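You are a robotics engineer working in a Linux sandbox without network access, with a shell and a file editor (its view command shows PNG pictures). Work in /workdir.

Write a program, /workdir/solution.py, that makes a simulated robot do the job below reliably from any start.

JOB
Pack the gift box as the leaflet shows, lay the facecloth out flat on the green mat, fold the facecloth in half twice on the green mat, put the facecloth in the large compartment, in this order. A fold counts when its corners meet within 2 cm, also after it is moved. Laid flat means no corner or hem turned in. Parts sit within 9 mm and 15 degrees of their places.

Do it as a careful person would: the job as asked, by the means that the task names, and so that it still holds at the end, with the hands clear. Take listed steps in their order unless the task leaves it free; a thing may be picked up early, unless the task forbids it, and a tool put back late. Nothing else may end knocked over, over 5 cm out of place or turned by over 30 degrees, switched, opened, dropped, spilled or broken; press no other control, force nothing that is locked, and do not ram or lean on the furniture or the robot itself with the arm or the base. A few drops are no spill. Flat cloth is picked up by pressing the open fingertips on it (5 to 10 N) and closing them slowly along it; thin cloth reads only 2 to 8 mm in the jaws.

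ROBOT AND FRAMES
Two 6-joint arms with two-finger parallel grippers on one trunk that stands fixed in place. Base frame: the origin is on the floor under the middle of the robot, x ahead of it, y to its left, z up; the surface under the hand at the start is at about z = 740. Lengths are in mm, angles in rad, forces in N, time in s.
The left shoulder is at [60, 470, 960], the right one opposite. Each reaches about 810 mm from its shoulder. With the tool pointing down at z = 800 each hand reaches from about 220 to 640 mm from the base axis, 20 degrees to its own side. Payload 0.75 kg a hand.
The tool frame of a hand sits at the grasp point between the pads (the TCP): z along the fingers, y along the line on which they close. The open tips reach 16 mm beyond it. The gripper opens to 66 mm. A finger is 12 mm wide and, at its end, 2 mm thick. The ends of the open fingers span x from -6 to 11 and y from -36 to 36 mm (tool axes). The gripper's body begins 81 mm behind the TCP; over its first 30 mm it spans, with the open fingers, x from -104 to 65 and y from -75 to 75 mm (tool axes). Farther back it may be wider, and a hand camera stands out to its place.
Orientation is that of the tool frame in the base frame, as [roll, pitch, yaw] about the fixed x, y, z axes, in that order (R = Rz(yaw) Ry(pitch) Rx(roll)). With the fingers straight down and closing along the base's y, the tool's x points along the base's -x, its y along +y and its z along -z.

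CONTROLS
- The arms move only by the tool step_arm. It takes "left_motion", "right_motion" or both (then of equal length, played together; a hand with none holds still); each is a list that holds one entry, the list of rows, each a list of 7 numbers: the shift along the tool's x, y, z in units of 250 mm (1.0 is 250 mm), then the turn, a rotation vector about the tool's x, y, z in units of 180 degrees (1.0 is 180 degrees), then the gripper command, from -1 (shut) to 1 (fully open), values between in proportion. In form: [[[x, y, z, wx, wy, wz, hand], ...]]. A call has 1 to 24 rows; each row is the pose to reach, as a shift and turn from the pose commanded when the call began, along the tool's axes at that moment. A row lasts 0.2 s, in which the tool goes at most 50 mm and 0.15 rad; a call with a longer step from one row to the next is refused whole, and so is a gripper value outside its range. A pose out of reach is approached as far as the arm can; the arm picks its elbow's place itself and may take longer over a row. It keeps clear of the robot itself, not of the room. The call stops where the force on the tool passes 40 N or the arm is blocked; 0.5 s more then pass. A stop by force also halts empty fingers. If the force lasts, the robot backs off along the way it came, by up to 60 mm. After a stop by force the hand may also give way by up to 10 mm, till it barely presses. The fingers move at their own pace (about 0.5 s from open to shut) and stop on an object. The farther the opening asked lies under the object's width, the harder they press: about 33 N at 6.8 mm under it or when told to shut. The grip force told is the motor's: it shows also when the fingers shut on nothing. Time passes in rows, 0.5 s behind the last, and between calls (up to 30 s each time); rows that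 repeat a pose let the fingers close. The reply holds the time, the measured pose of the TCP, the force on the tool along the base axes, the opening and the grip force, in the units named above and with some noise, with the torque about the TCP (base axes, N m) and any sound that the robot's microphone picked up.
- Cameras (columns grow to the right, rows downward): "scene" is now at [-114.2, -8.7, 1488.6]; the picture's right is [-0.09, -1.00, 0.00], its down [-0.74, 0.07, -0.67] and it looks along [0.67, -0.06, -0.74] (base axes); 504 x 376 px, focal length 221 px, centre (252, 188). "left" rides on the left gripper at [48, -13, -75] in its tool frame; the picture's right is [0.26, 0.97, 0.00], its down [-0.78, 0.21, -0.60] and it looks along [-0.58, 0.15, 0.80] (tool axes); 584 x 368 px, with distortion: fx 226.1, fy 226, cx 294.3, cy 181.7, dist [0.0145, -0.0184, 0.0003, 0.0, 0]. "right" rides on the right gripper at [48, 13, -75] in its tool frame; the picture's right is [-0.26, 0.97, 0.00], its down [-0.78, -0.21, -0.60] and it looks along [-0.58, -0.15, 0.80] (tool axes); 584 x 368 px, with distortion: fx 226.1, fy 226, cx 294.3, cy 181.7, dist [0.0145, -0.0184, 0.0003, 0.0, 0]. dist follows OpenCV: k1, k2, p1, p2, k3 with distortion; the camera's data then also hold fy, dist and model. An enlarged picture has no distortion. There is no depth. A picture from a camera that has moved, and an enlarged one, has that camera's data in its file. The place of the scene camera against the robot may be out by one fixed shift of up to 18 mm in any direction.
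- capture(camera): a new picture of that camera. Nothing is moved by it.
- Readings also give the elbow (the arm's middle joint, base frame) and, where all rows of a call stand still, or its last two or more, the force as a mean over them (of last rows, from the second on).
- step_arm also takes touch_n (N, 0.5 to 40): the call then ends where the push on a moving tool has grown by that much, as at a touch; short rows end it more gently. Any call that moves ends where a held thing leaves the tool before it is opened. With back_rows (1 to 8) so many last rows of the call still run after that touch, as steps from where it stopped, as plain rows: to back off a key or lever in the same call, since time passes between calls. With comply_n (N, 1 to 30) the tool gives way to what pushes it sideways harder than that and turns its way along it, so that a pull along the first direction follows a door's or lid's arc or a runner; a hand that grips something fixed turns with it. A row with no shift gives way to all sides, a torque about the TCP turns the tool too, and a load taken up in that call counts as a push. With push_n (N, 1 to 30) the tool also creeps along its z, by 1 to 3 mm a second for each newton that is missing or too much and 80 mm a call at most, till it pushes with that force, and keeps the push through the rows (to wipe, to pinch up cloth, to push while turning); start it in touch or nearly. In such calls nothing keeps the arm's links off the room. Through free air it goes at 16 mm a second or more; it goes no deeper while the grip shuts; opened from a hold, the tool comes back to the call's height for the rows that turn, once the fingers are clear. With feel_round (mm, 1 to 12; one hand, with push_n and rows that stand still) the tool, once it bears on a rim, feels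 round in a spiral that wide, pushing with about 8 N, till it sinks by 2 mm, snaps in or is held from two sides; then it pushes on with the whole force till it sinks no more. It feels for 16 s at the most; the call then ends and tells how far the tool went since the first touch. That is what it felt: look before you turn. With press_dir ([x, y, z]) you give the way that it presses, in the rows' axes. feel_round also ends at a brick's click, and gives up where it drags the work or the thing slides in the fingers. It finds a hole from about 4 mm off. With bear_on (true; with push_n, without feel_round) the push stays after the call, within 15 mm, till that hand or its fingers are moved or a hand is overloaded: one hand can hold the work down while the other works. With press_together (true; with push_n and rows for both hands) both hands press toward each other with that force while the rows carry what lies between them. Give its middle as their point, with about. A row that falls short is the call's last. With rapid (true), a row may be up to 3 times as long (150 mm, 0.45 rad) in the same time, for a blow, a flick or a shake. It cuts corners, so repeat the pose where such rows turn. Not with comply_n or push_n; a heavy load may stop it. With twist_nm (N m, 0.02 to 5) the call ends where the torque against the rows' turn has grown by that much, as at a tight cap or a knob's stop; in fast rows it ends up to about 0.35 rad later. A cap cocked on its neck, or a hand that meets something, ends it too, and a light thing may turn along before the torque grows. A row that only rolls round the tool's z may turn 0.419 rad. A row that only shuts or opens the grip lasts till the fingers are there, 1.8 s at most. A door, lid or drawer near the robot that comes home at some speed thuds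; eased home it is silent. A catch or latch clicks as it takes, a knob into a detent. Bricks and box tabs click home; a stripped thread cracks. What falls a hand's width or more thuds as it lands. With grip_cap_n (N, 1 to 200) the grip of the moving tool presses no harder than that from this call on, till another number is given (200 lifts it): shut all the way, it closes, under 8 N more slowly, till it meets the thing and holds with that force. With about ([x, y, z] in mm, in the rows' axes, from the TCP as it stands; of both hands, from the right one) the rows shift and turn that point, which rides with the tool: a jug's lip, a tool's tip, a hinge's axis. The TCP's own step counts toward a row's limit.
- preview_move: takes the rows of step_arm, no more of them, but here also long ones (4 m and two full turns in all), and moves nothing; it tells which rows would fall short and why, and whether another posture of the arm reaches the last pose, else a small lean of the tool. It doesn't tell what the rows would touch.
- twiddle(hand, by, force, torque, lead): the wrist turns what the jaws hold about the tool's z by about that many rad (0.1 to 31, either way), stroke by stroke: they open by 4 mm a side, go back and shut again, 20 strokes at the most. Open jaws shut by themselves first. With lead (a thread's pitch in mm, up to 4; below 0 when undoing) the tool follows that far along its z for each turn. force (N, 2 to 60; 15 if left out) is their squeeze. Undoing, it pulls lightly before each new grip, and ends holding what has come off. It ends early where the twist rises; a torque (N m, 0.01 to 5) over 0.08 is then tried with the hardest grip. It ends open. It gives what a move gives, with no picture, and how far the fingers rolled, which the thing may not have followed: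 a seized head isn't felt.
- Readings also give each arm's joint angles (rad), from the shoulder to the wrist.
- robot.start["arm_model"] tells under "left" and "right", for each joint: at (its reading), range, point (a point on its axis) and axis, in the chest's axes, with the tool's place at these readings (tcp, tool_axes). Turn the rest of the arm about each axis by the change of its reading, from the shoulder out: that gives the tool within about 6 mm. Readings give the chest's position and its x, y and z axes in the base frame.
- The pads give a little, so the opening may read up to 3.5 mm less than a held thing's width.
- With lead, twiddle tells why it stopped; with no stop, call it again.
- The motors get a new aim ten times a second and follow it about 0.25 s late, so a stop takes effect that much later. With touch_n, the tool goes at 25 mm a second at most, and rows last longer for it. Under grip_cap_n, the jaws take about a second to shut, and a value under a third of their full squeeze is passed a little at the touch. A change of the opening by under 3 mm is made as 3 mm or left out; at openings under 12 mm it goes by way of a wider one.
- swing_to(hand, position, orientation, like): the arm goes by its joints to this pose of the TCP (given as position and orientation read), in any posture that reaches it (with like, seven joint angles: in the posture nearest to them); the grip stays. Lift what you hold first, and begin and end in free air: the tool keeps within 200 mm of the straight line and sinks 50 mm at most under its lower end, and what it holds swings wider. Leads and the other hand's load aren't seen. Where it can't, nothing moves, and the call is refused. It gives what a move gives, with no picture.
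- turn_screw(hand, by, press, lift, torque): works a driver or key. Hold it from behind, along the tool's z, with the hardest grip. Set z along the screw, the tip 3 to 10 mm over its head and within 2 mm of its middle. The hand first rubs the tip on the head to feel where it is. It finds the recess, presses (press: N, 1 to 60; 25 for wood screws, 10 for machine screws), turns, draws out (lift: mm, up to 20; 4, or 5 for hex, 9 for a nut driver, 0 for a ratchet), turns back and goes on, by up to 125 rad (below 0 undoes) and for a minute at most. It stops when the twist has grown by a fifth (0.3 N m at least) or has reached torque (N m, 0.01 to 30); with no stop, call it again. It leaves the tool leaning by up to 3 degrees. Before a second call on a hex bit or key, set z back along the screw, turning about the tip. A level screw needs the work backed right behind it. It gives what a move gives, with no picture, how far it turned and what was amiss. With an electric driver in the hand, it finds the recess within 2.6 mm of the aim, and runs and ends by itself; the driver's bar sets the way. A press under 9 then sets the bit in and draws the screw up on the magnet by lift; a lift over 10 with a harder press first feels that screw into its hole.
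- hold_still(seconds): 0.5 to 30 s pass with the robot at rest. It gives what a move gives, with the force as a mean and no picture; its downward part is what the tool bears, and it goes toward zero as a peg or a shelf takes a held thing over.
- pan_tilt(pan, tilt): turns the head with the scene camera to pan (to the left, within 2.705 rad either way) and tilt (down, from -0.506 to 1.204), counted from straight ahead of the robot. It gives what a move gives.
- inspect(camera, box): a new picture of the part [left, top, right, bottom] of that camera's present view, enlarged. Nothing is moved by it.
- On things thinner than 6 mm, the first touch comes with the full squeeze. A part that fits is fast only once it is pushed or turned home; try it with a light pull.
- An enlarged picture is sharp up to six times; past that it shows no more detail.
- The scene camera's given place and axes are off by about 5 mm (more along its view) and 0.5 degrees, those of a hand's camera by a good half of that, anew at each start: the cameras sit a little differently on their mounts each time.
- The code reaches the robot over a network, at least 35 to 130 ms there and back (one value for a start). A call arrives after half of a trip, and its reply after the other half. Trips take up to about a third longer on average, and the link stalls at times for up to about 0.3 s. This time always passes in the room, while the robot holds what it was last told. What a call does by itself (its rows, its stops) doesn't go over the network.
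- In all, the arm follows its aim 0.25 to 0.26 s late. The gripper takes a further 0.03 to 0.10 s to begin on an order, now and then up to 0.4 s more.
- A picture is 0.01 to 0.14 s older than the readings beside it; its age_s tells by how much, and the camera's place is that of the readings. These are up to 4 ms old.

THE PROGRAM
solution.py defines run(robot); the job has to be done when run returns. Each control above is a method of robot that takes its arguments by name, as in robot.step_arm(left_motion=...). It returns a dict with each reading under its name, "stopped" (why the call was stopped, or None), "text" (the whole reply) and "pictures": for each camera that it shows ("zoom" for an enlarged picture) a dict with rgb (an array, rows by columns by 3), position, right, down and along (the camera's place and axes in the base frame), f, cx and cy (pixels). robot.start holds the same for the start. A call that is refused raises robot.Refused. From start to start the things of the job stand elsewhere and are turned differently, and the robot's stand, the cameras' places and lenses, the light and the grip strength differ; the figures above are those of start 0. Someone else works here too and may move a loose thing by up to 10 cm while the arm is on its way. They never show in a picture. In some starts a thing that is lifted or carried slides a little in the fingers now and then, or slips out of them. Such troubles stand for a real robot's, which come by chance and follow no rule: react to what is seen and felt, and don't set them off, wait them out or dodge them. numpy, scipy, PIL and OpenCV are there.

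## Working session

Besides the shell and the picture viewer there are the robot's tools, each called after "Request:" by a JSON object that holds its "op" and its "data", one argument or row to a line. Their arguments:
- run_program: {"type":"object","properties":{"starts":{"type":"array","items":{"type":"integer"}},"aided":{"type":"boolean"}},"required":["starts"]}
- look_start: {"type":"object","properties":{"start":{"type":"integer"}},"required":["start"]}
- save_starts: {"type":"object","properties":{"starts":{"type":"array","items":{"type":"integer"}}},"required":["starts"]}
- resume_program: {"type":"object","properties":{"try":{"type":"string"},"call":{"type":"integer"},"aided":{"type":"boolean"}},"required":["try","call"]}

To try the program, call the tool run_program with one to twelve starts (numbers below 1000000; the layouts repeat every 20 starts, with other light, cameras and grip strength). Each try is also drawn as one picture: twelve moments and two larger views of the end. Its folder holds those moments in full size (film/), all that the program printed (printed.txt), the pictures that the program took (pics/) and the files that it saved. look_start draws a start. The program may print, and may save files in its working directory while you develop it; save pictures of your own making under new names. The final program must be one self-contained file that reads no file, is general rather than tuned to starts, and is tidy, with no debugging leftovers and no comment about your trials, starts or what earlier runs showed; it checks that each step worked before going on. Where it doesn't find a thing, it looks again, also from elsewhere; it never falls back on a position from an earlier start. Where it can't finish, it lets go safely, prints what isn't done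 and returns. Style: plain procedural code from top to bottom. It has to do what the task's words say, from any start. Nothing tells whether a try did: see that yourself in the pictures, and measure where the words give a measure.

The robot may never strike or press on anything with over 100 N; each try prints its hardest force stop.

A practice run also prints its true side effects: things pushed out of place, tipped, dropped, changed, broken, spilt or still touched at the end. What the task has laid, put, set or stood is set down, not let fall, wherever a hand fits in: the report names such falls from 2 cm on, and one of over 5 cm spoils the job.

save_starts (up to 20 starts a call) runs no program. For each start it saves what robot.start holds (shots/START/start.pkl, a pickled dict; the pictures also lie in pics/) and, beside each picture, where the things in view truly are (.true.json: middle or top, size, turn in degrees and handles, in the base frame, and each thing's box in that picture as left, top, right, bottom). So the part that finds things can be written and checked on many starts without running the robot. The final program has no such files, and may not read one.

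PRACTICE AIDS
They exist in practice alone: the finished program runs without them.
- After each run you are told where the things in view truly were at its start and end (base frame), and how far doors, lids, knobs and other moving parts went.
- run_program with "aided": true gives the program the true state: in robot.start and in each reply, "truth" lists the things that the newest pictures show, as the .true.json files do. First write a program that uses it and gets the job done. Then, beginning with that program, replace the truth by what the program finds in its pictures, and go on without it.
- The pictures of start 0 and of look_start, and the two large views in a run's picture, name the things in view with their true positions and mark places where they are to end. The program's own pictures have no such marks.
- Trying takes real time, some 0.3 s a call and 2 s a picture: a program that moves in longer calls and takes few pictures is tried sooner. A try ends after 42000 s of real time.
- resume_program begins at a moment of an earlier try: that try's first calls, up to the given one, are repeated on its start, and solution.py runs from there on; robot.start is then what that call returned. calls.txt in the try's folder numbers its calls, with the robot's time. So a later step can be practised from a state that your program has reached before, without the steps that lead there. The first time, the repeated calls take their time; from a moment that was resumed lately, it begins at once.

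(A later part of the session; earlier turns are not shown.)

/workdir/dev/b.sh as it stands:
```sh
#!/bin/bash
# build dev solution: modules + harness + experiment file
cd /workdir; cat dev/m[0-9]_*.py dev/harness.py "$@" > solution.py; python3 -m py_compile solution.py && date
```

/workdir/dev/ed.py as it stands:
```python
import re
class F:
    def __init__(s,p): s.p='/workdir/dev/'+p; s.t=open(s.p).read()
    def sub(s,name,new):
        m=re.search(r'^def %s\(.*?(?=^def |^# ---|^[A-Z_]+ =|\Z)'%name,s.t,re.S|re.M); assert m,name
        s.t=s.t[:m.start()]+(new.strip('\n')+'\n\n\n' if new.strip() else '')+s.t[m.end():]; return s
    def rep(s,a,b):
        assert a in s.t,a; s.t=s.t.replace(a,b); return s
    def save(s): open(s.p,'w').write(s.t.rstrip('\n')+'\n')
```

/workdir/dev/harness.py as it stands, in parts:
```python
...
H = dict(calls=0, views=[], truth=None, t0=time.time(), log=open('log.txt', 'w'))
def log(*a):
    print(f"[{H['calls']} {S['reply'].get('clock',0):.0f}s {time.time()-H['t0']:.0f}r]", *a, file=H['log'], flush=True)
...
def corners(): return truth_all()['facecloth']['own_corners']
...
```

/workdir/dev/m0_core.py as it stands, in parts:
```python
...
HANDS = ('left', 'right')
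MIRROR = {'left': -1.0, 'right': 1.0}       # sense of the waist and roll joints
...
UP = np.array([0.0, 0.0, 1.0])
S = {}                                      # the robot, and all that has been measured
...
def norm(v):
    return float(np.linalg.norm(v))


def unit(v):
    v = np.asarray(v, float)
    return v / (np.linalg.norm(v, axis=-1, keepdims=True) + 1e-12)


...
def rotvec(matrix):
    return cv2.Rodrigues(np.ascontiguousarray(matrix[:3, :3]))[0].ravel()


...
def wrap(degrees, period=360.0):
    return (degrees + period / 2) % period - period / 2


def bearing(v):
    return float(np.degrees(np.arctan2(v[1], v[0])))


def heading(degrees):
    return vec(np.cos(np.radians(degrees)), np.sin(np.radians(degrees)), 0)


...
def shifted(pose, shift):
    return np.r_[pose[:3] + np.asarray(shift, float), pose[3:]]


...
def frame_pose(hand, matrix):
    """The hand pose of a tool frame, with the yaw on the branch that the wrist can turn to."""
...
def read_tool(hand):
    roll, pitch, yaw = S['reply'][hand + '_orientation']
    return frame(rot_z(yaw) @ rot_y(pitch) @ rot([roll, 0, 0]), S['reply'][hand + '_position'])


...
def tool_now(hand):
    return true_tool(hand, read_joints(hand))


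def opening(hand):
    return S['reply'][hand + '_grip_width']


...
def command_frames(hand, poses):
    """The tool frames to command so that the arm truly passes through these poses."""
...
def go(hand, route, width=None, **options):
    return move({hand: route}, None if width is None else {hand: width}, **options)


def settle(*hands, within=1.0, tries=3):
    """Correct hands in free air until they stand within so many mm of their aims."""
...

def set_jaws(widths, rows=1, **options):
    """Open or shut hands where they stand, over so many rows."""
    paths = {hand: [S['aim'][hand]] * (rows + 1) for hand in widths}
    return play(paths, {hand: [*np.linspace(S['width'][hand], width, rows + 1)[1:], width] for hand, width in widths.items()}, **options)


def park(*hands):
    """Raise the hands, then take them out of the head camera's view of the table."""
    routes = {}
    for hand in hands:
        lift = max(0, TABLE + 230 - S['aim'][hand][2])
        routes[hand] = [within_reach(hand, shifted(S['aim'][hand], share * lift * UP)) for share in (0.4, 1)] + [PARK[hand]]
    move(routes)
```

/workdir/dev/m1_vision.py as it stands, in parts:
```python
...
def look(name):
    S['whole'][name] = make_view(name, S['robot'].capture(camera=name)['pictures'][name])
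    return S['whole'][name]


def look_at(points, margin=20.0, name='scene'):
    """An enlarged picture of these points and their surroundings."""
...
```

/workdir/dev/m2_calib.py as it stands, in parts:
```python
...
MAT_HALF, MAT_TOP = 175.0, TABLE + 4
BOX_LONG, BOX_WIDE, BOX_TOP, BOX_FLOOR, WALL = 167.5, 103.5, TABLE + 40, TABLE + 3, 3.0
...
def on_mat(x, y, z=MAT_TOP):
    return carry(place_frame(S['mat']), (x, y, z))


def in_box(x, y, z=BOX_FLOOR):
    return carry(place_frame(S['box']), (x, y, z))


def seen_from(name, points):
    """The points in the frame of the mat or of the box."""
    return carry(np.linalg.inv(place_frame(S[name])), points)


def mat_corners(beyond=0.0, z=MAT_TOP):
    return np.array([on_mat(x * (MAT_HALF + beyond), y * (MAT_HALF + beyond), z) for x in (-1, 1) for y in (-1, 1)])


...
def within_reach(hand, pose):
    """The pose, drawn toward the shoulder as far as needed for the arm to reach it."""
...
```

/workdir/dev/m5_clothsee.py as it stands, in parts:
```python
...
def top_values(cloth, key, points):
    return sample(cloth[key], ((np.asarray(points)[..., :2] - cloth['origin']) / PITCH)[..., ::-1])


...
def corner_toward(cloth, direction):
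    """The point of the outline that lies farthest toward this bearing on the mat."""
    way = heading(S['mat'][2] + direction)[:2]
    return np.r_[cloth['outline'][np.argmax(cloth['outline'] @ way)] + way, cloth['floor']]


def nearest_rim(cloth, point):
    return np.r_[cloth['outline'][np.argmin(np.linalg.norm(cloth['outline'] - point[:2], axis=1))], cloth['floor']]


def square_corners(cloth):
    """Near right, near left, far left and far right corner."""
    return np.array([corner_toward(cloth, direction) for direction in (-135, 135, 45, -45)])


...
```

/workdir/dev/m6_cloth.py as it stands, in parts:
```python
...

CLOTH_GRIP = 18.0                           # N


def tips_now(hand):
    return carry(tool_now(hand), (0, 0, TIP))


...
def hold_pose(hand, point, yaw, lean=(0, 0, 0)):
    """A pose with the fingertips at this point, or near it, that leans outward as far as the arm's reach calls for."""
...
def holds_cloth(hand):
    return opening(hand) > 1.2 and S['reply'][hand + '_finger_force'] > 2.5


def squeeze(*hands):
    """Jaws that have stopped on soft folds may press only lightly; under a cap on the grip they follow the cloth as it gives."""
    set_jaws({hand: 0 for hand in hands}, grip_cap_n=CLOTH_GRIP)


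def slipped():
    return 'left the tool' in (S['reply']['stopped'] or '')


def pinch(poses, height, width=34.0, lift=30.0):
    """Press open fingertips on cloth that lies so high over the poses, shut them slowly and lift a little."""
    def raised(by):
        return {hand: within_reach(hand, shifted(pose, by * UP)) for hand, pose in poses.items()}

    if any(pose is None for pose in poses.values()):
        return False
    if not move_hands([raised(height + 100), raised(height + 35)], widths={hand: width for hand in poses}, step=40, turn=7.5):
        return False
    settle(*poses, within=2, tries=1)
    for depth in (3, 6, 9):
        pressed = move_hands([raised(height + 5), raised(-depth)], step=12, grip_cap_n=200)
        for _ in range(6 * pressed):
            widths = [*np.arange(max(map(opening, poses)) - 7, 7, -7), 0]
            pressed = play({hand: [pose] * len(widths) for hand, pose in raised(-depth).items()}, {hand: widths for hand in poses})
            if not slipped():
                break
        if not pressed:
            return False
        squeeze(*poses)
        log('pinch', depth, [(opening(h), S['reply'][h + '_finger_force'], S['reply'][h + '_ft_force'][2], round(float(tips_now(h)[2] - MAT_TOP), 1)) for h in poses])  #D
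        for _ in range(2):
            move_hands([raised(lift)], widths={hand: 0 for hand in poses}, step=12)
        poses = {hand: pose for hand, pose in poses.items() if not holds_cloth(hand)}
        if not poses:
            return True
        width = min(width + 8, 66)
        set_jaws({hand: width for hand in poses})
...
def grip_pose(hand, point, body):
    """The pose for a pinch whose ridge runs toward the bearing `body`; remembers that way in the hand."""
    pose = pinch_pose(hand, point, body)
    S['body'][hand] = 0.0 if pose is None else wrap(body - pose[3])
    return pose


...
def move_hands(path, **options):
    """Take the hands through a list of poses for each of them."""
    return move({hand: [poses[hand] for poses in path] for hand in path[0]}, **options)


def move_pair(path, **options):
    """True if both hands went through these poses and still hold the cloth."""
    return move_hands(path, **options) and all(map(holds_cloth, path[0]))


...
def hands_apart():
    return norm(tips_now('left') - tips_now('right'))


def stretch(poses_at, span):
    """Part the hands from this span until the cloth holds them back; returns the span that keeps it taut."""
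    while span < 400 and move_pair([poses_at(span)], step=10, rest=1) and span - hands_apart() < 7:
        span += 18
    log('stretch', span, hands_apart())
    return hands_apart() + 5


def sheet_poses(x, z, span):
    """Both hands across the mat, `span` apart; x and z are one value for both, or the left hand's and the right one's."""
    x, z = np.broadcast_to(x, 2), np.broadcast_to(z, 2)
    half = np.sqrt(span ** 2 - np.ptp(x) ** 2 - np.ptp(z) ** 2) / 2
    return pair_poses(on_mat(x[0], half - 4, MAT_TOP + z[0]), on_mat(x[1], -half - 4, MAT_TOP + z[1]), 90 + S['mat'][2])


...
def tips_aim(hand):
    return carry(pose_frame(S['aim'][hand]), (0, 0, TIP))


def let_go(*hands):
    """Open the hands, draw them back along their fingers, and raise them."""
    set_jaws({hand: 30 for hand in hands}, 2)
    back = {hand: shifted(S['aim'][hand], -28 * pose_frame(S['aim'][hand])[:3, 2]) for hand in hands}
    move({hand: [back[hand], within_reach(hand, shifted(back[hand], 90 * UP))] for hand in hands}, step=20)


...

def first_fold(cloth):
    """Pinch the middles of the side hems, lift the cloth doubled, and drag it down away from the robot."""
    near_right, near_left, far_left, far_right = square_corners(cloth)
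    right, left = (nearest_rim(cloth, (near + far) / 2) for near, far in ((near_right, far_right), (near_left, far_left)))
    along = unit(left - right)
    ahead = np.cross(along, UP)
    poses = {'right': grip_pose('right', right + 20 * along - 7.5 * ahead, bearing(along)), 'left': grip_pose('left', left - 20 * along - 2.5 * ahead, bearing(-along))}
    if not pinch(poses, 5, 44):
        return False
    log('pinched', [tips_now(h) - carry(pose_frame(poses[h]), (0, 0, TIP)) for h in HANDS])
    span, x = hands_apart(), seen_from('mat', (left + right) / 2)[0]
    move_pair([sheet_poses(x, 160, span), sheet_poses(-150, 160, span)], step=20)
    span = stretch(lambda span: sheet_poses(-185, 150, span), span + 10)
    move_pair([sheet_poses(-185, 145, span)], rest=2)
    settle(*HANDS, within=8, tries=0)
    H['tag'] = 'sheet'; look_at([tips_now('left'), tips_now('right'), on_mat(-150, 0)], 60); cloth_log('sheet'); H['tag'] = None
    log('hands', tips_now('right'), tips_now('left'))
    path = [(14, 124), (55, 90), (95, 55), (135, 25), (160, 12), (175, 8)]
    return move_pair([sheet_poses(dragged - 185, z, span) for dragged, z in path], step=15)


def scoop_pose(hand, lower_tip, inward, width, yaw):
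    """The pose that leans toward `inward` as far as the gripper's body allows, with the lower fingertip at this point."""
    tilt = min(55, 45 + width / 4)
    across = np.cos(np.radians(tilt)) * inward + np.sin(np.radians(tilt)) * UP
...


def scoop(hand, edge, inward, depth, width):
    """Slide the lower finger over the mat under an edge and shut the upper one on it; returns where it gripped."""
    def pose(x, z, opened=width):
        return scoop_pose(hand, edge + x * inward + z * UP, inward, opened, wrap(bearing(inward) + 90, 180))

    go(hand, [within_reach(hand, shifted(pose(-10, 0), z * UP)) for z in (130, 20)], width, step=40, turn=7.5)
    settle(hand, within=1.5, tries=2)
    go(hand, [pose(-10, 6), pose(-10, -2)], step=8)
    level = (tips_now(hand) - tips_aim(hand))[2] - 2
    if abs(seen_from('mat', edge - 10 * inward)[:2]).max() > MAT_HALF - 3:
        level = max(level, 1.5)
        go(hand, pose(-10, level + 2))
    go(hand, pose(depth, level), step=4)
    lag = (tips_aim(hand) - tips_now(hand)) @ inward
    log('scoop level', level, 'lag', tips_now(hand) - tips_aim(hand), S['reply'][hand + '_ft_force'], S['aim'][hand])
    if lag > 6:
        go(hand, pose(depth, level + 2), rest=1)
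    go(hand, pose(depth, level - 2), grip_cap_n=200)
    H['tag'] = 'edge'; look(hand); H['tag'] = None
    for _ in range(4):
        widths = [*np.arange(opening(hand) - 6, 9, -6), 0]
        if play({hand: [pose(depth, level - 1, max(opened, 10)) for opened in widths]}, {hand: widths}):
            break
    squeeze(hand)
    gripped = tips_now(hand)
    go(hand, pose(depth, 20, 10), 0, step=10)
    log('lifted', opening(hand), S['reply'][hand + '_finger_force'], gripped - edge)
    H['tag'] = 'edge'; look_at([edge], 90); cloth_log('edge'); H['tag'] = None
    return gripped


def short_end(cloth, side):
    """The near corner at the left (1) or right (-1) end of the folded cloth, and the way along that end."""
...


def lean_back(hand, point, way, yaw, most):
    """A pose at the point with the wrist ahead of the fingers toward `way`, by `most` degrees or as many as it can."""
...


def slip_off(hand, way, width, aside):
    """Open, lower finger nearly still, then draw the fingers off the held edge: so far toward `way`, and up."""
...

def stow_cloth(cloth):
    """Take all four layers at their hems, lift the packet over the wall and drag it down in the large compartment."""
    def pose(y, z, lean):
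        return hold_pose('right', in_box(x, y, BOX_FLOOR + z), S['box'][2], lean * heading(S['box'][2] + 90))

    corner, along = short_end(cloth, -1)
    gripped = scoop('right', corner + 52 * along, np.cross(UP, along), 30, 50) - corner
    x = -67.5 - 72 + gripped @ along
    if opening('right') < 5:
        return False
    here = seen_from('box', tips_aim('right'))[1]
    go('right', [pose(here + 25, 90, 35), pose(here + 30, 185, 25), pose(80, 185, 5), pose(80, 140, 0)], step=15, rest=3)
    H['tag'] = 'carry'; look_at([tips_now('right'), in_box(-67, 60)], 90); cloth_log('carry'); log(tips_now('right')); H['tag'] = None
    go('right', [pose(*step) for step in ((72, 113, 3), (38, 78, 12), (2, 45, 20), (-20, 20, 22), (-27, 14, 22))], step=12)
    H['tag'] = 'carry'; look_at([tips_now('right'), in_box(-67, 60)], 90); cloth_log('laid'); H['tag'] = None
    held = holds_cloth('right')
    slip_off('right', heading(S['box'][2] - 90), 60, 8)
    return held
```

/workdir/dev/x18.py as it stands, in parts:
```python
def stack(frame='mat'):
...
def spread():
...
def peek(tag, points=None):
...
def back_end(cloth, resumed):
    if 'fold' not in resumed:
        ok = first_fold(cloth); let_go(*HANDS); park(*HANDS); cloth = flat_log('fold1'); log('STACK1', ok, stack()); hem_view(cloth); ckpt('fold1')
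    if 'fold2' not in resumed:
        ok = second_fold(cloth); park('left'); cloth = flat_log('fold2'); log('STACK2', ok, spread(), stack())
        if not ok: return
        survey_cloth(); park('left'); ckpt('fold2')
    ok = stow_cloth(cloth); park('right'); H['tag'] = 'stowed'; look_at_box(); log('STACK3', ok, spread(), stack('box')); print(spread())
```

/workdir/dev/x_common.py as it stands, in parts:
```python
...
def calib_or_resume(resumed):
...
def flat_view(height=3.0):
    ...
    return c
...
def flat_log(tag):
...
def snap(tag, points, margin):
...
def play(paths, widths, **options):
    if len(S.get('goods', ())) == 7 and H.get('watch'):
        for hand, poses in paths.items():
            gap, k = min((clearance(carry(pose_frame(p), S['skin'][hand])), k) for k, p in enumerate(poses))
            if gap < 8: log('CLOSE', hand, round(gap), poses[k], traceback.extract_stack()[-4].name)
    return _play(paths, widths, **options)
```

View /workdir/v/a.png

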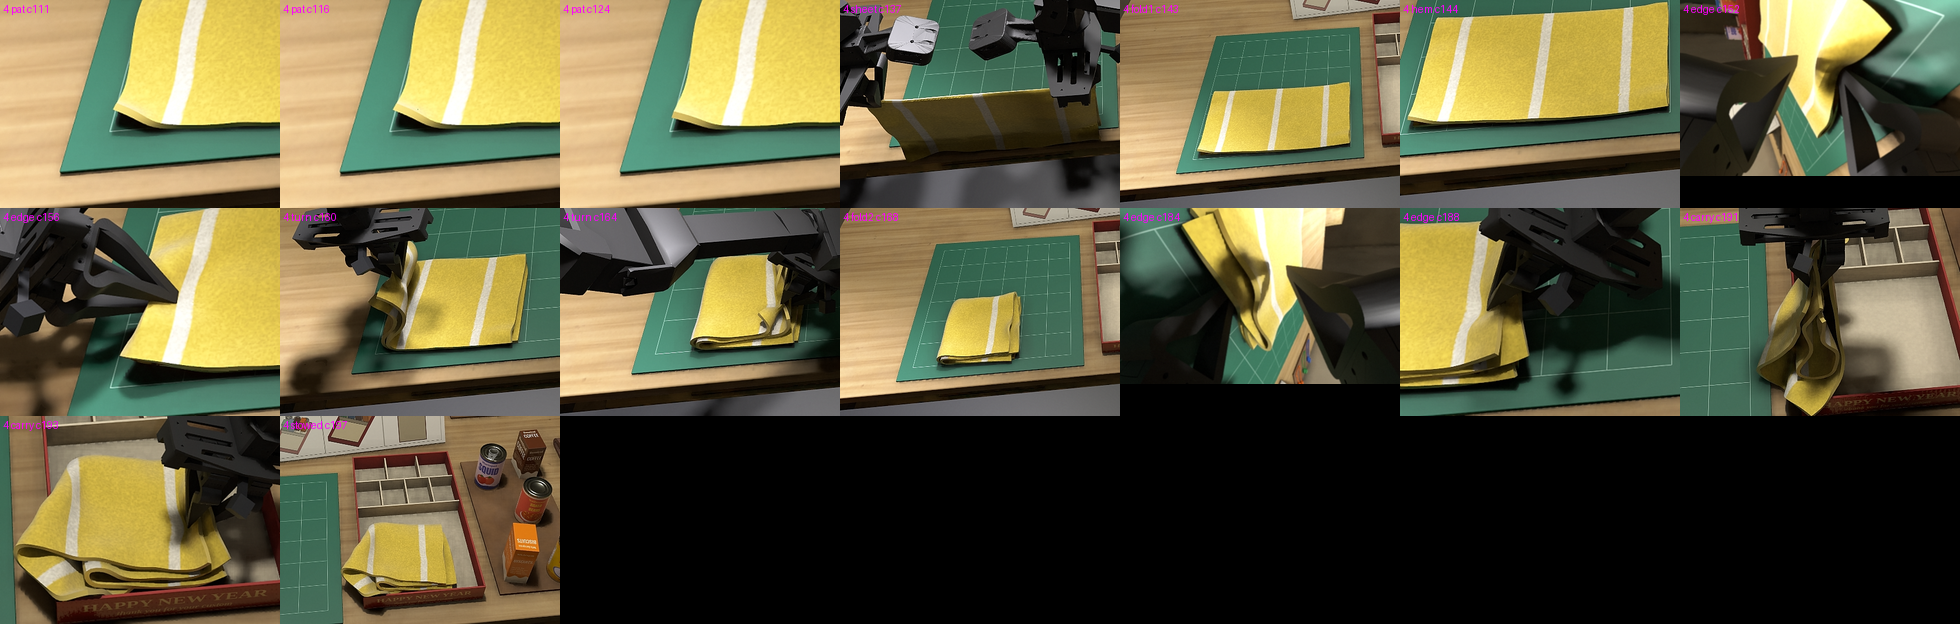

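```bash
cd /workdir/dev
cat > /tmp/e.py <<'EOF'
from ed import F
f=F('m6_cloth.py')
f.sub('first_fold','''def first_fold(cloth):
    """Pinch the middles of the side hems, lift the cloth doubled, and drag it down away from the robot.

    The pinches are askew, which shifts the upper layer to the right: in the second fold it lies inside and gains length.
    """
    near_right, near_left, far_left, far_right = square_corners(cloth)
    right, left = (nearest_rim(cloth, (near + far) / 2) for near, far in ((near_right, far_right), (near_left, far_left)))
    along = unit(left - right)
    nearer = 6.5 * np.cross(UP, along)
    poses = {'right': grip_pose('right', right + 21 * along + nearer, bearing(along) - ASKEW),
             'left': grip_pose('left', left - 21 * along + nearer, bearing(-along) - ASKEW)}
    log('fold poses', poses, bearing(along))  #D
    if not pinch(poses, 5, 44):
        return False
    span, x = hands_apart(), seen_from('mat', (left + right) / 2)[0]
    move_pair([sheet_poses(x, 160, span), sheet_poses(-150, 160, span)], step=20)
    span = stretch(lambda span: sheet_poses(-185, 150, span), span + 10)
    if not move_pair([sheet_poses(-185, 145, span)], rest=2):
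        return False
    settle(*HANDS, within=8, tries=0)
    snap('hang', [tips_now('left'), tips_now('right'), on_mat(-150, 0)], 60)  #D
    path = [(14, 124), (55, 90), (95, 55), (135, 25), (160, 12), (175, 8)]
    return move_pair([sheet_poses(dragged - 185, z, span) for dragged, z in path], step=15)
''')
f.rep("CLOTH_GRIP = 18.0                           # N\n","CLOTH_GRIP = 18.0                           # N\nASKEW = 12.0                                # degrees\n")
f.sub('scoop','''def scoop(hand, edge, inward, depth, width):
    """Slide the lower finger over the mat under an edge and shut the upper one on it; returns where it gripped."""
    def pose(x, z, opened=width):
        return scoop_pose(hand, edge + x * inward + z * UP, inward, opened, wrap(bearing(inward) + 90, 180))

    def lag():
        return tips_aim(hand) - tips_now(hand)

    go(hand, [within_reach(hand, shifted(pose(-17, 0), z * UP)) for z in (130, 20)], width, step=40, turn=7.5)
    settle(hand, within=1.5, tries=2)
    go(hand, [pose(-17, 6), pose(-17, -2)], step=8)
    level = -2 - lag()[2]
    log('scoop probe', level, lag(), S['reply'][hand + '_ft_force'])  #D
    go(hand, pose(-7, level), step=4)
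    log('scoop trial', lag(), S['reply'][hand + '_ft_force'])  #D
    level += min(0, lag()[2]) - 0.5
    go(hand, [pose(-3, level), pose(depth, level)], step=4)
    log('scoop in', lag(), S['reply'][hand + '_ft_force'])  #D
    if lag() @ inward > 6:
        go(hand, pose(depth, level + 3), rest=1)
    go(hand, pose(depth, level), grip_cap_n=200)
    H['tag'] = 'edge'; look(hand); H['tag'] = None  #D
    for _ in range(4):
        widths = [*np.arange(opening(hand) - 6, 9, -6), 0]
        play({hand: [pose(depth, level + 1, max(opened, 10)) for opened in widths]}, {hand: widths})
        if not slipped():
            break
    squeeze(hand)
    return tips_now(hand)
''')
f.sub('second_fold','''def take_end(hand, cloth, depth, width):
    """Scoop up the folded cloth's end on this hand's side, and look that no layer stays behind.

    Returns how far the grip lies from the near corner, along that end and inward; or None.
    """
    side = -MIRROR[hand]
    for attempt in range(3):
        corner, along = short_end(cloth, side)
        inward = side * np.cross(along, UP)
        gripped = scoop(hand, corner + (52 - 7 * attempt) * along, inward, depth, width) - corner
        low = S['aim'][hand]
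        go(hand, [within_reach(hand, shifted(low, x * inward + z * UP)) for x, z in ((2, 20), (22, 70))], step=12)
        H['ftag'] = 'lifted'  #D
        stayed = top_values(flat_view(), 'mask', [corner + s * along + t * inward for s in (5, 10, 15) for t in (12, 18, 24)]).mean()
        H['ftag'] = 'flat'; log('TAKE', hand, opening(hand), 'stayed', stayed, gripped @ along, gripped @ inward, stack())  #D
        if holds_cloth(hand) and stayed < 0.4:
            return gripped @ along, gripped @ inward
        go(hand, [shifted(low, 20 * UP), shifted(low, 8 * UP)], step=12)
        slip_off(hand, -inward, width, depth + 10)
        park(hand)
        cloth = flat_view()
    return None


def second_fold(cloth):
    """Take both layers at the strip's left end, draw the strip away from the box, and turn that half over like a page."""
    grip = take_end('left', cloth, 30, 40)
    if grip is None:
        return False
    pull = BOX_WIDE + 168 - seen_from('box', corner_toward(cloth, -135))[1]
    go('left', shifted(S['aim']['left'], (pull + 22) * heading(S['mat'][2] + 90) - 50 * UP), step=12)
    H['ftag'] = 'pulled'  #D
    corner, along = short_end(flat_view(), -1)
    H['ftag'] = 'flat'; log('PULLED', stack())  #D
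    start, end = tips_aim('left') * (1, 1, 0) + MAT_TOP * UP, corner + (grip[0] + 1) * along + (grip[1] - 2) * np.cross(UP, along)
    way, yaw = unit(end - start), bearing(along)
    path = [hold_pose('left', start + share * (end - start) + z * UP, yaw, lean * way) for share, z, lean in ((0.25, 62, 28), (0.5, 88, 5))]
    path += [lean_back('left', start + share * (end - start) + z * UP, way, yaw, lean) for share, z, lean in ((0.8, 62, 25), (0.97, 30, 42), (1, 18, 42))]
    go('left', path[:4], step=12)
    settle('left', within=2, tries=1)
    go('left', path[4], step=12)
    snap('turn', [start, end], 90); log('TURNED', stack(), S['aim']['left'], tips_now('left') - tips_aim('left'))  #D
    held = holds_cloth('left')
    slip_off('left', way, 36, 30)
    return held
''')
f.sub('stow_cloth','''def stow_cloth(cloth):
    """Take all four layers at their hems, lift the packet over the wall and drag it down in the large compartment."""
    def pose(y, z, lean):
        return hold_pose('right', in_box(grip[0] - 139.5, y, BOX_FLOOR + z), S['box'][2], lean * heading(S['box'][2] + 90))

    grip = take_end('right', cloth, 36, 50)
    if grip is None:
        return False
    here, deeper = seen_from('box', tips_aim('right'))[1], grip[1] - 39
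    go('right', [pose(here + 5, 100, 35), pose(here + 10, 185, 25), pose(80, 185, 5), pose(80, 140 - deeper, 0)], step=15, rest=3)
    snap('carry', [tips_now('right'), in_box(-67, 60)], 90)  #D
    go('right', [pose(*step) for step in ((72, 113 - deeper, 3), (38, 78 - deeper, 12), (2, 45, 20), (deeper - 20, 20, 22), (deeper - 27, 14, 22))], step=12)
    snap('carry', [tips_now('right'), in_box(-67, 60)], 90); log('LAID', stack('box'))  #D
    held = holds_cloth('right')
    slip_off('right', heading(S['box'][2] - 90), 60, 8)
    return held
''')
f.save()
EOF
PYTHONPATH=. python3 /tmp/e.py; cat > x19.py <<'EOF'
def experiment(resumed):
    calib_or_resume(resumed); H['watch'] = True
    back_end(flat_log('before'), resumed.split('/')[-1])
EOF
sed -i 's/if gap < 8: log/if gap < 5: log/' x_common.py
cd ..; dev/b.sh dev/x_common.py dev/x18.py dev/x19.py
```

```text
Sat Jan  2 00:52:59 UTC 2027
```

Request:
{"op": "resume_program", "data": {
  "try": "036_start4",
  "call": 110,
  "aided": true
}}

```text
start 4: the program ran to its end; ended at 335 s after 93 calls; force stops 0; side effects: none; picture: runs/038_start4/film.png
truly, at the start (base frame, mm): gift box middle [451.0, -125.0, 760.0], turned -90.0 degrees; squid can middle [551.0, -303.0, 790.0], turned -120.0 degrees; meat loaf can middle [321.0, -382.0, 790.0], turned -97.0 degrees; bean can middle [451.0, -361.0, 790.0], turned -103.0 degrees; soap pack middle [364.0, -472.0, 784.0], turned -138.0 degrees; candle pack middle [472.0, -485.0, 795.0], turned -116.0 degrees; coffee pack middle [580.0, -393.0, 791.0], turned -88.0 degrees; biscuit pack middle [333.0, -298.0, 796.0], turned 78.0 degrees; facecloth middle [492.0, 129.0, 766.0], its own corners [[448.0, 185.0, 763.0], [521.0, 147.0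, 746.0], [512.0, 199.0, 748.0], [418.0, 12.0, 748.0]], 23% lying open; green mat top [436.0, 188.0, 744.0], turned -90.0 degrees; large compartment top [384.0, -125.0, 743.0], turned -90.0 degrees; gift goods board middle [451.0, -345.0, 743.0], turned -90.0 degrees; green mat middle [436.0, 188.0, 742.0], turned -90.0 degrees
truly, at the end (base frame, mm): gift box middle [451.0, -125.0, 760.0], turned -90.0 degrees; squid can middle [551.0, -303.0, 790.0], turned -120.0 degrees; meat loaf can middle [321.0, -382.0, 790.0], turned -97.0 degrees; bean can middle [451.0, -361.0, 790.0], turned -103.0 degrees; soap pack middle [364.0, -472.0, 784.0], turned -138.0 degrees; candle pack middle [472.0, -485.0, 795.0], turned -116.0 degrees; coffee pack middle [580.0, -393.0, 791.0], turned -88.0 degrees; biscuit pack middle [333.0, -298.0, 796.0], turned 78.0 degrees; facecloth middle [384.0, -125.0, 758.0], its own corners [[334.0, -202.0, 746.0], [357.0, -209.0, 746.0], [325.0, -203.0, 746.0], [317.0, -198.0, 754.0]], 26% lying open; green mat top [436.0, 188.0, 744.0], turned -90.0 degrees; large compartment top [383.0, -125.0, 743.0], turned -90.0 degrees
3d 42 xy 41
```

```bash
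cd /workdir; grep -vE "^\[[^]]*\] (mat|cloth |CKPT|stretch|resumed|survey)" runs/038_start4/log.txt | cut -c1-210; python3 dev/sheet.py 038 'hem|edge|lifted|turn|pulled|fold2|carry|stowed|hang' 280 7
```

```text
[111 186s 1r] before area 1.009 hems [286.2 273.1 285.7 287.4] bulge 15 mid [-12.2   5.5] flat False open 0.99
[111 186s 1r] fold poses {'right': array([406. ,  68.1, 761. ,  74.6,   4. ,  14.5]), 'left': array([ 421.8,  318.1,  760. , -105.4,   -0. ,   -0. ])} 86.57070009675341
[115 194s 25r] STOP step_arm stopped in row 4 (left hand): the held thing left the tool; the commanded pose is now the measured one
[117 198s 36r] pinch 3 [(4.1, 19.1, 0.8, 7.3), (4.3, 20.5, 9.9, 4.3)]
[119 200s 45r] pinch -> True {'left': (4.3, 21.3, [297, 289, 114, 128]), 'right': (4.1, 19.5, [143, 108, 275, 292])}
[130 222s 107r] fold1 area 0.550 hems [287.9 146.2 289.7 162.9] bulge 16 mid [-69.4  -8.8] flat False open 0.53
[130 222s 107r] STACK1 True [[-142, -146, 3], [-117, -162, 10], [-140, 142, 3], [-139, 122, 21]]
[137 229s 113r] scoop probe 0.9814499088475941 [-0.3 -0.5 -3. ] [-3.5, 1.6, 7.7]
[138 230s 114r] scoop trial [-0.4 -4.4 -1.2] [2.1, 6.9, 0.6]
[139 233s 123r] scoop in [-1.4 -5.9 -3. ] [0.8, 7.9, 7.6]
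[145 239s 149r] lifted area 0.546 hems [274.6 129.1 293.1 162.5] bulge 17 mid [-68.5  -8.6] flat False open 0.48
[145 239s 149r] TAKE left 2.7 stayed 0.632487 50.26081163365025 37.35335815615301 [[-142, -147, 3], [-119, -158, 11], [-133, 129, 3], [-147, 101, 83]]
[150 249s 168r] flat area 0.544 hems [273.6 142.4 293.  161.7] bulge 10 mid [-69.3  -8.6] flat False open 0.51
[154 254s 173r] scoop probe 0.9972662501492096 [-2.2 -1.8 -3. ] [-5.3, 2.7, 14.5]
[155 255s 174r] scoop trial [-2.7 -7.6 -0.5] [-0.3, 7.7, 5.8]
[156 258s 179r] scoop in [-10.5  -9.6  -1.3] [-3.6, 9.0, 12.2]
[163 265s 206r] lifted area 0.510 hems [274.3  97.  312.2 161.1] bulge 27 mid [-62.3  -9.1] flat False open 0.44
[163 265s 206r] TAKE left 6.2 stayed 0.0 41.0482461639163 39.956625448053174 [[-143, -144, 3], [-122, -151, 11], [-123, 104, 46], [-135, 96, 108]]
[165 268s 220r] pulled area 0.486 hems [247.7 123.8 288.5 160. ] bulge 12 mid [-71.4  87.1] flat False open 0.49
[165 268s 220r] PULLED [[-152, -37, 3], [-132, -44, 11], [-126, 230, -1], [-139, 223, 54]]
[169 275s 260r] TURNED [[-152, -37, 3], [-130, -47, 12], [-154, -38, 32], [-145, 23, 45]] [322.8 174.6 773.9  -4.8   3.7  41.8] [ 1.4 -1.6  1.1]
[173 284s 280r] fold2 area 0.298 hems [137.5 156.8 136.3 173.3] bulge 11 mid [-77.3  28. ] flat False open 0.28
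[173 284s 280r] STACK2 True 3d 35 xy 35 [[-152, -37, 3], [-159, -37, 4], [-133, -48, 9], [-165, -35, 13]]
[186 303s 296r] scoop probe 2.5559465933306456 [-1.4 -1.7 -4.6] [-2.5, -6.2, 6.2]
[187 304s 297r] scoop trial [-2.6  1.2 -1.2] [-2.0, -5.7, 3.8]
[188 307s 307r] scoop in [-3.3 -0.2 -1.6] [-2.7, -4.8, 4.9]
[194 314s 345r] lifted area 0.142 hems [ 50.6 159.8  86.4 137.3] bulge 15 mid [-68.4  49.8] flat False open 0.18
[194 314s 345r] TAKE right 10.6 stayed 0.0 54.85415248104603 43.35896785508548 [[-133, -2, 74], [-123, 3, 90], [-151, -16, 95], [-160, -8, 107]]
[199 326s 418r] LAID [[-114, -52, 17], [-102, -40, 33], [-126, -59, 47], [-137, -47, 56]]
[203 335s 436r] STACK3 True 3d 42 xy 41 [[-117, -77, 2], [-94, -84, 2], [-126, -78, 2], [-134, -73, 10]]
[203 335s 436r] end
(1960, 416)
```

View /workdir/v/a.png

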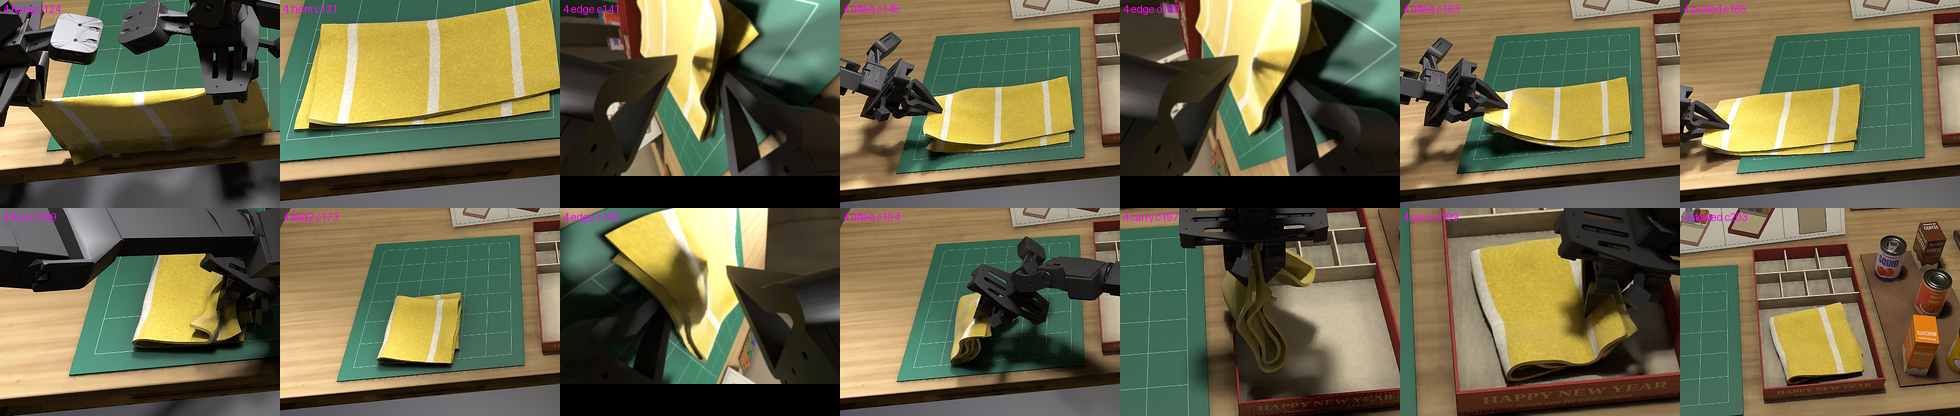

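```bash
cd /workdir/dev
cat > x20.py <<'EOF'
_play2 = play
def play(paths, widths, **options):
    r = _play2(paths, widths, **options)
    if H.get('trace'):
        t = {h: seen_from('mat', tips_now(h)) - (0, 0, MAT_TOP) for h in paths}
        low = min(p[2] for p in t.values()) < 40
        if low: H['tag'] = 'tr'; look_at(mat_corners(), 0); H['tag'] = None
        c = corners()
        log('T', *[(h[0], t[h], opening(h), np.round(S['reply'][h + '_ft_force']), round(float(np.degrees(tool_now(h)[2, 1])), 1)) for h in paths], stack() if low else '')
    return r
def experiment(resumed):
    calib_or_resume(resumed); cloth = flat_log('before'); log(stack()); H['trace'] = True
    global move_pair
    mp = move_pair
    def move_pair(*a, **k): H['trace'] = False; return mp(*a, **k)
    ok = first_fold(cloth); let_go(*HANDS); park(*HANDS); cloth = flat_log('fold1'); log('STACK1', ok, stack())
EOF
cd ..; dev/b.sh dev/x_common.py dev/x18.py dev/x20.py
```

```text
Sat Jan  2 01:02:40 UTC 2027
```

Request:
{"op": "resume_program", "data": {
  "try": "036_start4",
  "call": 110,
  "aided": true
}}

```text
start 4: the program ran to its end; ended at 221 s after 26 calls; force stops 0; side effects: none; picture: runs/039_start4/film.png
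truly, at the start (base frame, mm): gift box middle [451.0, -125.0, 760.0], turned -90.0 degrees; squid can middle [551.0, -303.0, 790.0], turned -120.0 degrees; meat loaf can middle [321.0, -382.0, 790.0], turned -97.0 degrees; bean can middle [451.0, -361.0, 790.0], turned -103.0 degrees; soap pack middle [364.0, -472.0, 784.0], turned -138.0 degrees; candle pack middle [472.0, -485.0, 795.0], turned -116.0 degrees; coffee pack middle [580.0, -393.0, 791.0], turned -88.0 degrees; biscuit pack middle [333.0, -298.0, 796.0], turned 78.0 degrees; facecloth middle [492.0, 129.0, 766.0], its own corners [[448.0, 185.0, 763.0], [521.0, 147.0, 746.0], [512.0, 199.0, 748.0], [418.0, 12.0, 748.0]], 23% lying open; green mat top [436.0, 188.0, 744.0], turned -90.0 degrees; large compartment top [384.0, -125.0, 743.0], turned -90.0 degrees; gift goods board middle [451.0, -345.0, 743.0], turned -90.0 degrees; green mat middle [436.0, 188.0, 742.0], turned -90.0 degrees
truly, at the end (base frame, mm): gift box middle [451.0, -125.0, 760.0], turned -90.0 degrees; squid can middle [551.0, -303.0, 790.0], turned -120.0 degrees; meat loaf can middle [321.0, -382.0, 790.0], turned -97.0 degrees; bean can middle [451.0, -361.0, 790.0], turned -103.0 degrees; soap pack middle [364.0, -472.0, 784.0], turned -138.0 degrees; candle pack middle [472.0, -485.0, 795.0], turned -116.0 degrees; coffee pack middle [580.0, -393.0, 791.0], turned -88.0 degrees; biscuit pack middle [333.0, -298.0, 796.0], turned 78.0 degrees; facecloth middle [361.0, 181.0, 750.0], its own corners [[283.0, 46.0, 747.0], [312.0, 32.0, 757.0], [304.0, 314.0, 767.0], [305.0, 331.0, 747.0]], 51% lying open; green mat top [436.0, 188.0, 744.0], turned -90.0 degrees; large compartment top [384.0, -125.0, 743.0], turned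 -90.0 degrees
```

```bash
cd /workdir; grep -vE "^\[[^]]*\] (mat|cloth |CKPT|stretch|resumed|survey|fold poses)" runs/039_start4/log.txt | sed 's/array//g; s/^\[[^]]*\]//; s/  */ /g' | cut -c1-230
```

```text
 before area 1.009 hems [286.2 273.1 285.7 287.4] bulge 15 mid [-12.2 5.5] flat False open 0.99
 [[124, -143, 3], [-159, -136, 5], [134, 143, 3], [-143, 142, 20]]
 T ('r', ([ -27.4, -117.8, 42.8]), 44.8, ([0., 2., 1.]), 0.2) ('l', ([ -9.8, 130.4, 38.6]), 44.9, ([ 0., -1., 3.]), -0.1) [[124, -143, 3], [-159, -136, 5], [134, 143, 3], [-143, 142, 20]]
 T ('r', ([ -19.5, -121.4, 41.9]), 44.8, ([-7., -9., 1.]), -0.0) ('l', ([ -7.2, 127. , 41.6]), 44.9, ([-2., 1., -1.]), 0.1) 
 T ('r', ([ -22.3, -110.6, 6. ]), 44.2, ([-2., -2., 8.]), -0.2) ('l', ([ -9.8, 131.3, 3.7]), 43.8, ([-7., 4., 20.]), -0.1) [[124, -143, 3], [-157, -137, 4], [134, 143, 3], [-144, 142, 20]]
 STOP step_arm stopped in row 2 (left hand): the held thing left the tool; the commanded pose is now the measured one
 T ('r', ([ -22.7, -109.7, 7.6]), 30.7, ([ 0., 2., -0.]), -0.1) ('l', ([ -5.2, 129.6, 4.4]), 28.1, ([-1., 1., 6.]), 0.4) [[116, -146, 3], [-150, -136, 4], [132, 143, 3], [-137, 148, 16]]
 T ('r', ([ -18.8, -108.9, 13.1]), 4.2, ([-1., -2., -1.]), -0.8) ('l', ([ -2. , 127.4, 4.3]), 4.5, ([ 0., 2., 10.]), 1.7) [[116, -146, 3], [-131, -134, 7], [127, 143, 4], [-126, 148, 16]]
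 T ('r', ([ -19.1, -107.8, 14.8]), 3.8, ([-1., -3., -2.]), -0.6) ('l', ([ -2.1, 127.4, 4.3]), 4.5, ([-0., 2., 10.]), 1.7) [[116, -146, 3], [-131, -134, 7], [127, 143, 4], [-126, 148, 16]]
 pinch 3 [(3.8, 20.3, -1.5, 14.8), (4.5, 19.8, 10.3, 4.3)]
 T ('r', ([ -17.7, -108.9, 48.4]), 3.8, ([ 0., 1., -4.]), -0.6) ('l', ([ -3.5, 126.5, 35.8]), 4.3, ([ 0., 1., -4.]), 1.3) [[116, -143, 3], [-121, -136, 5], [119, 144, 4], [-121, 145, 16]]
 T ('r', ([ -17.6, -111.6, 43.8]), 3.8, ([-5., -7., 2.]), -0.6) ('l', ([ -6.5, 128. , 34.2]), 4.3, ([1., 0., 2.]), 0.8) [[116, -142, 3], [-120, -137, 6], [117, 144, 4], [-120, 145, 17]]
 pinch -> True {'left': (4.3, 19.3, [298, 290, 116, 128]), 'right': (3.8, 20.7, [143, 112, 278, 292])}
 fold1 area 0.541 hems [286.2 143.3 286.9 160. ] bulge 14 mid [-72.7 -9. ] flat False open 0.51
 STACK1 True [[-152, -143, 3], [-123, -157, 13], [-132, 142, 3], [-133, 125, 23]]
 end
```

```bash
cd /workdir/dev
cat > /tmp/e.py <<'EOF'
from ed import F
f=F('m0_core.py')
f.sub('play','''def send(frames, widths, **options):
    """One step_arm call through a tool frame and an opening per row.  True if nothing stopped it."""
    for hand in frames:
        steps = [np.linalg.inv(S['command'][hand]) @ tool for tool in frames[hand]]
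        rows = np.round([[*step[:3, 3] / 250, *rotvec(step) / np.pi, width / 33 - 1] for step, width in zip(steps, widths[hand])], 6)
        options[hand + '_motion'] = [rows.tolist()]
    S['reply'] = S['robot'].step_arm(**options)
    for hand in frames:
        S['command'][hand], S['width'][hand] = frames[hand][-1], widths[hand][-1]
        if S['reply']['stopped'] or norm(read_tool(hand)[:3, 3] - frames[hand][-1][:3, 3]) > 60:
            S['command'][hand], S['aim'][hand] = read_tool(hand), frame_pose(hand, tool_now(hand))
            S['unsure'][hand] = True
    return not S['reply']['stopped']


def play(paths, widths, **options):
    """One call through a hand pose and an opening per row."""
    frames = {hand: command_frames(hand, poses) for hand, poses in paths.items()}
    S['aim'].update({hand: poses[-1] for hand, poses in paths.items()})
    return send(frames, widths, **options)
''')
f.sub('set_jaws','''def set_jaws(widths, rows=1, **options):
    """Open or shut hands where they stand, over so many rows."""
    jaws = {hand: [*np.linspace(S['width'][hand], width, rows + 1)[1:], width] for hand, width in widths.items()}
    return send({hand: [S['command'][hand]] * (rows + 1) for hand in widths}, jaws, **options)
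''')
f.save()
f=F('m6_cloth.py')
f.rep('''        pressed = move_hands([raised(height + 5), raised(-depth)], step=12, grip_cap_n=200)
        for _ in range(6 * pressed):
            widths = [*np.arange(max(map(opening, poses)) - 7, 7, -7), 0]
            pressed = play({hand: [pose] * len(widths) for hand, pose in raised(-depth).items()}, {hand: widths for hand in poses})
            if not slipped():
                break
        if not pressed:
            return False
''','''        if not move_hands([raised(height + 5), raised(-depth)], step=12, grip_cap_n=200) or not all(map(gather, poses)):
            return False
''')
f.rep('''def pinch(poses,''','''def gather(hand):
    """Shut the fingers slowly along the cloth on which they press."""
    for _ in range(6):
        S['width'][hand] = opening(hand)
        if set_jaws({hand: 0}, 1 + int(opening(hand) / 8)) or not slipped():
            break
    return not S['reply']['stopped']


def pinch(poses,''')
f.save()
EOF
PYTHONPATH=. python3 /tmp/e.py; grep -n "set_jaws\|push_n" m[0-4]*.py; sed -i 's/_play2 = play/_play2 = send/; s/^def play(paths/def send(paths/' x20.py; cd ..; dev/b.sh dev/x_common.py dev/x18.py dev/x20.py
```

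```text
m0_core.py:308:def set_jaws(widths, rows=1, **options):
m4_goods.py:179:    set_jaws({'right': min(66, width + 6)}, grip_cap_n=200)
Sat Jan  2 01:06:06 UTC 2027
```

Request:
{"op": "resume_program", "data": {
  "try": "036_start4",
  "call": 110,
  "aided": true
}}

```text
start 4: the program ran to its end; ended at 233 s after 26 calls; force stops 0; side effects: none; picture: runs/040_start4/film.png
truly, at the start (base frame, mm): gift box middle [451.0, -125.0, 760.0], turned -90.0 degrees; squid can middle [551.0, -303.0, 790.0], turned -120.0 degrees; meat loaf can middle [321.0, -382.0, 790.0], turned -97.0 degrees; bean can middle [451.0, -361.0, 790.0], turned -103.0 degrees; soap pack middle [364.0, -472.0, 784.0], turned -138.0 degrees; candle pack middle [472.0, -485.0, 795.0], turned -116.0 degrees; coffee pack middle [580.0, -393.0, 791.0], turned -88.0 degrees; biscuit pack middle [333.0, -298.0, 796.0], turned 78.0 degrees; facecloth middle [492.0, 129.0, 766.0], its own corners [[448.0, 185.0, 763.0], [521.0, 147.0, 746.0], [512.0, 199.0, 748.0], [418.0, 12.0, 748.0]], 23% lying open; green mat top [436.0, 188.0, 744.0], turned -90.0 degrees; large compartment top [384.0, -125.0, 743.0], turned -90.0 degrees; gift goods board middle [451.0, -345.0, 743.0], turned -90.0 degrees; green mat middle [436.0, 188.0, 742.0], turned -90.0 degrees
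truly, at the end (base frame, mm): gift box middle [451.0, -125.0, 760.0], turned -90.0 degrees; squid can middle [551.0, -303.0, 790.0], turned -120.0 degrees; meat loaf can middle [321.0, -382.0, 790.0], turned -97.0 degrees; bean can middle [451.0, -361.0, 790.0], turned -103.0 degrees; soap pack middle [364.0, -472.0, 784.0], turned -138.0 degrees; candle pack middle [472.0, -485.0, 795.0], turned -116.0 degrees; coffee pack middle [580.0, -393.0, 791.0], turned -88.0 degrees; biscuit pack middle [333.0, -298.0, 796.0], turned 78.0 degrees; facecloth middle [357.0, 182.0, 750.0], its own corners [[281.0, 46.0, 747.0], [309.0, 32.0, 757.0], [298.0, 315.0, 766.0], [296.0, 333.0, 747.0]], 52% lying open; green mat top [436.0, 188.0, 744.0], turned -90.0 degrees; large compartment top [384.0, -125.0, 743.0], turned -90.0 degrees
```

```bash
cd /workdir; grep -vE "^\[[^]]*\] (mat|cloth |CKPT|stretch|resumed|survey|fold poses|before)" runs/040_start4/log.txt | sed 's/array//g; s/^\[[^]]*\]//; s/  */ /g' | cut -c1-230
```

```text
 [[124, -143, 3], [-159, -136, 5], [134, 143, 3], [-143, 142, 20]]
 T ('r', ([ -27.7, -116.9, 43.4]), 44.8, ([-0., 1., 1.]), 0.3) ('l', ([-10.7, 129.5, 38.5]), 44.9, ([ 0., -1., 3.]), -0.3) [[124, -143, 3], [-159, -136, 5], [134, 143, 3], [-143, 142, 20]]
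 T ('r', ([ -18.4, -121.6, 42.1]), 44.8, ([ -7., -10., 1.]), -0.1) ('l', ([ -5.4, 127.4, 41.9]), 44.9, ([ 0., 0., -3.]), 0.6) 
 T ('r', ([ -23.7, -111.6, 5.6]), 42.8, ([ -9., -14., 11.]), 0.0) ('l', ([-11.3, 129.5, 3.7]), 44.0, ([-8., 2., 20.]), -0.0) [[124, -143, 3], [-158, -136, 4], [134, 143, 3], [-144, 142, 20]]
 T ('r', ([ -25.1, -107.2, 5.9]), 4.2, ([2., 2., 8.]), 0.0) [[110, -146, 3], [-136, -139, 8], [134, 143, 3], [-144, 142, 19]]
 T ('l', ([ -7.4, 128.1, 3.9]), 8.1, ([-4., 1., 17.]), 0.5) [[111, -144, 3], [-137, -138, 7], [120, 144, 3], [-134, 146, 15]]
 T ('r', ([ -25.1, -107.3, 6. ]), 4.2, ([1., 0., 9.]), 0.1) ('l', ([ -7.6, 128.3, 3.8]), 5.0, ([-2., 1., 19.]), 0.4) [[111, -144, 3], [-138, -138, 6], [120, 144, 4], [-132, 146, 15]]
 pinch 3 [(4.2, 20.6, 8.9, 6.0), (5.0, 18.4, 18.6, 3.8)]
 T ('r', ([ -23.3, -112.8, 30.5]), 4.1, ([ 0., 1., -4.]), -0.1) ('l', ([ -8. , 128.9, 30.1]), 4.3, ([ 0., 1., -4.]), -0.3) [[111, -142, 3], [-132, -138, 8], [116, 144, 4], [-126, 144, 17]]
 T ('r', ([ -24.4, -113. , 34.1]), 4.1, ([-3., -3., -1.]), 0.2) ('l', ([ -9.8, 129.5, 29.9]), 4.3, ([ 5., -3., -4.]), -0.2) [[109, -141, 3], [-130, -139, 8], [114, 144, 4], [-125, 143, 17]]
 pinch -> True {'left': (4.3, 17.8, [296, 295, 116, 128]), 'right': (4.1, 21.7, [139, 112, 276, 294])}
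 fold1 area 0.548 hems [289.7 145.4 287.9 160.6] bulge 13 mid [-76.6 -7.2] flat False open 0.52
 STACK1 True [[-154, -143, 3], [-126, -157, 13], [-141, 144, 3], [-139, 126, 22]]
 end
```

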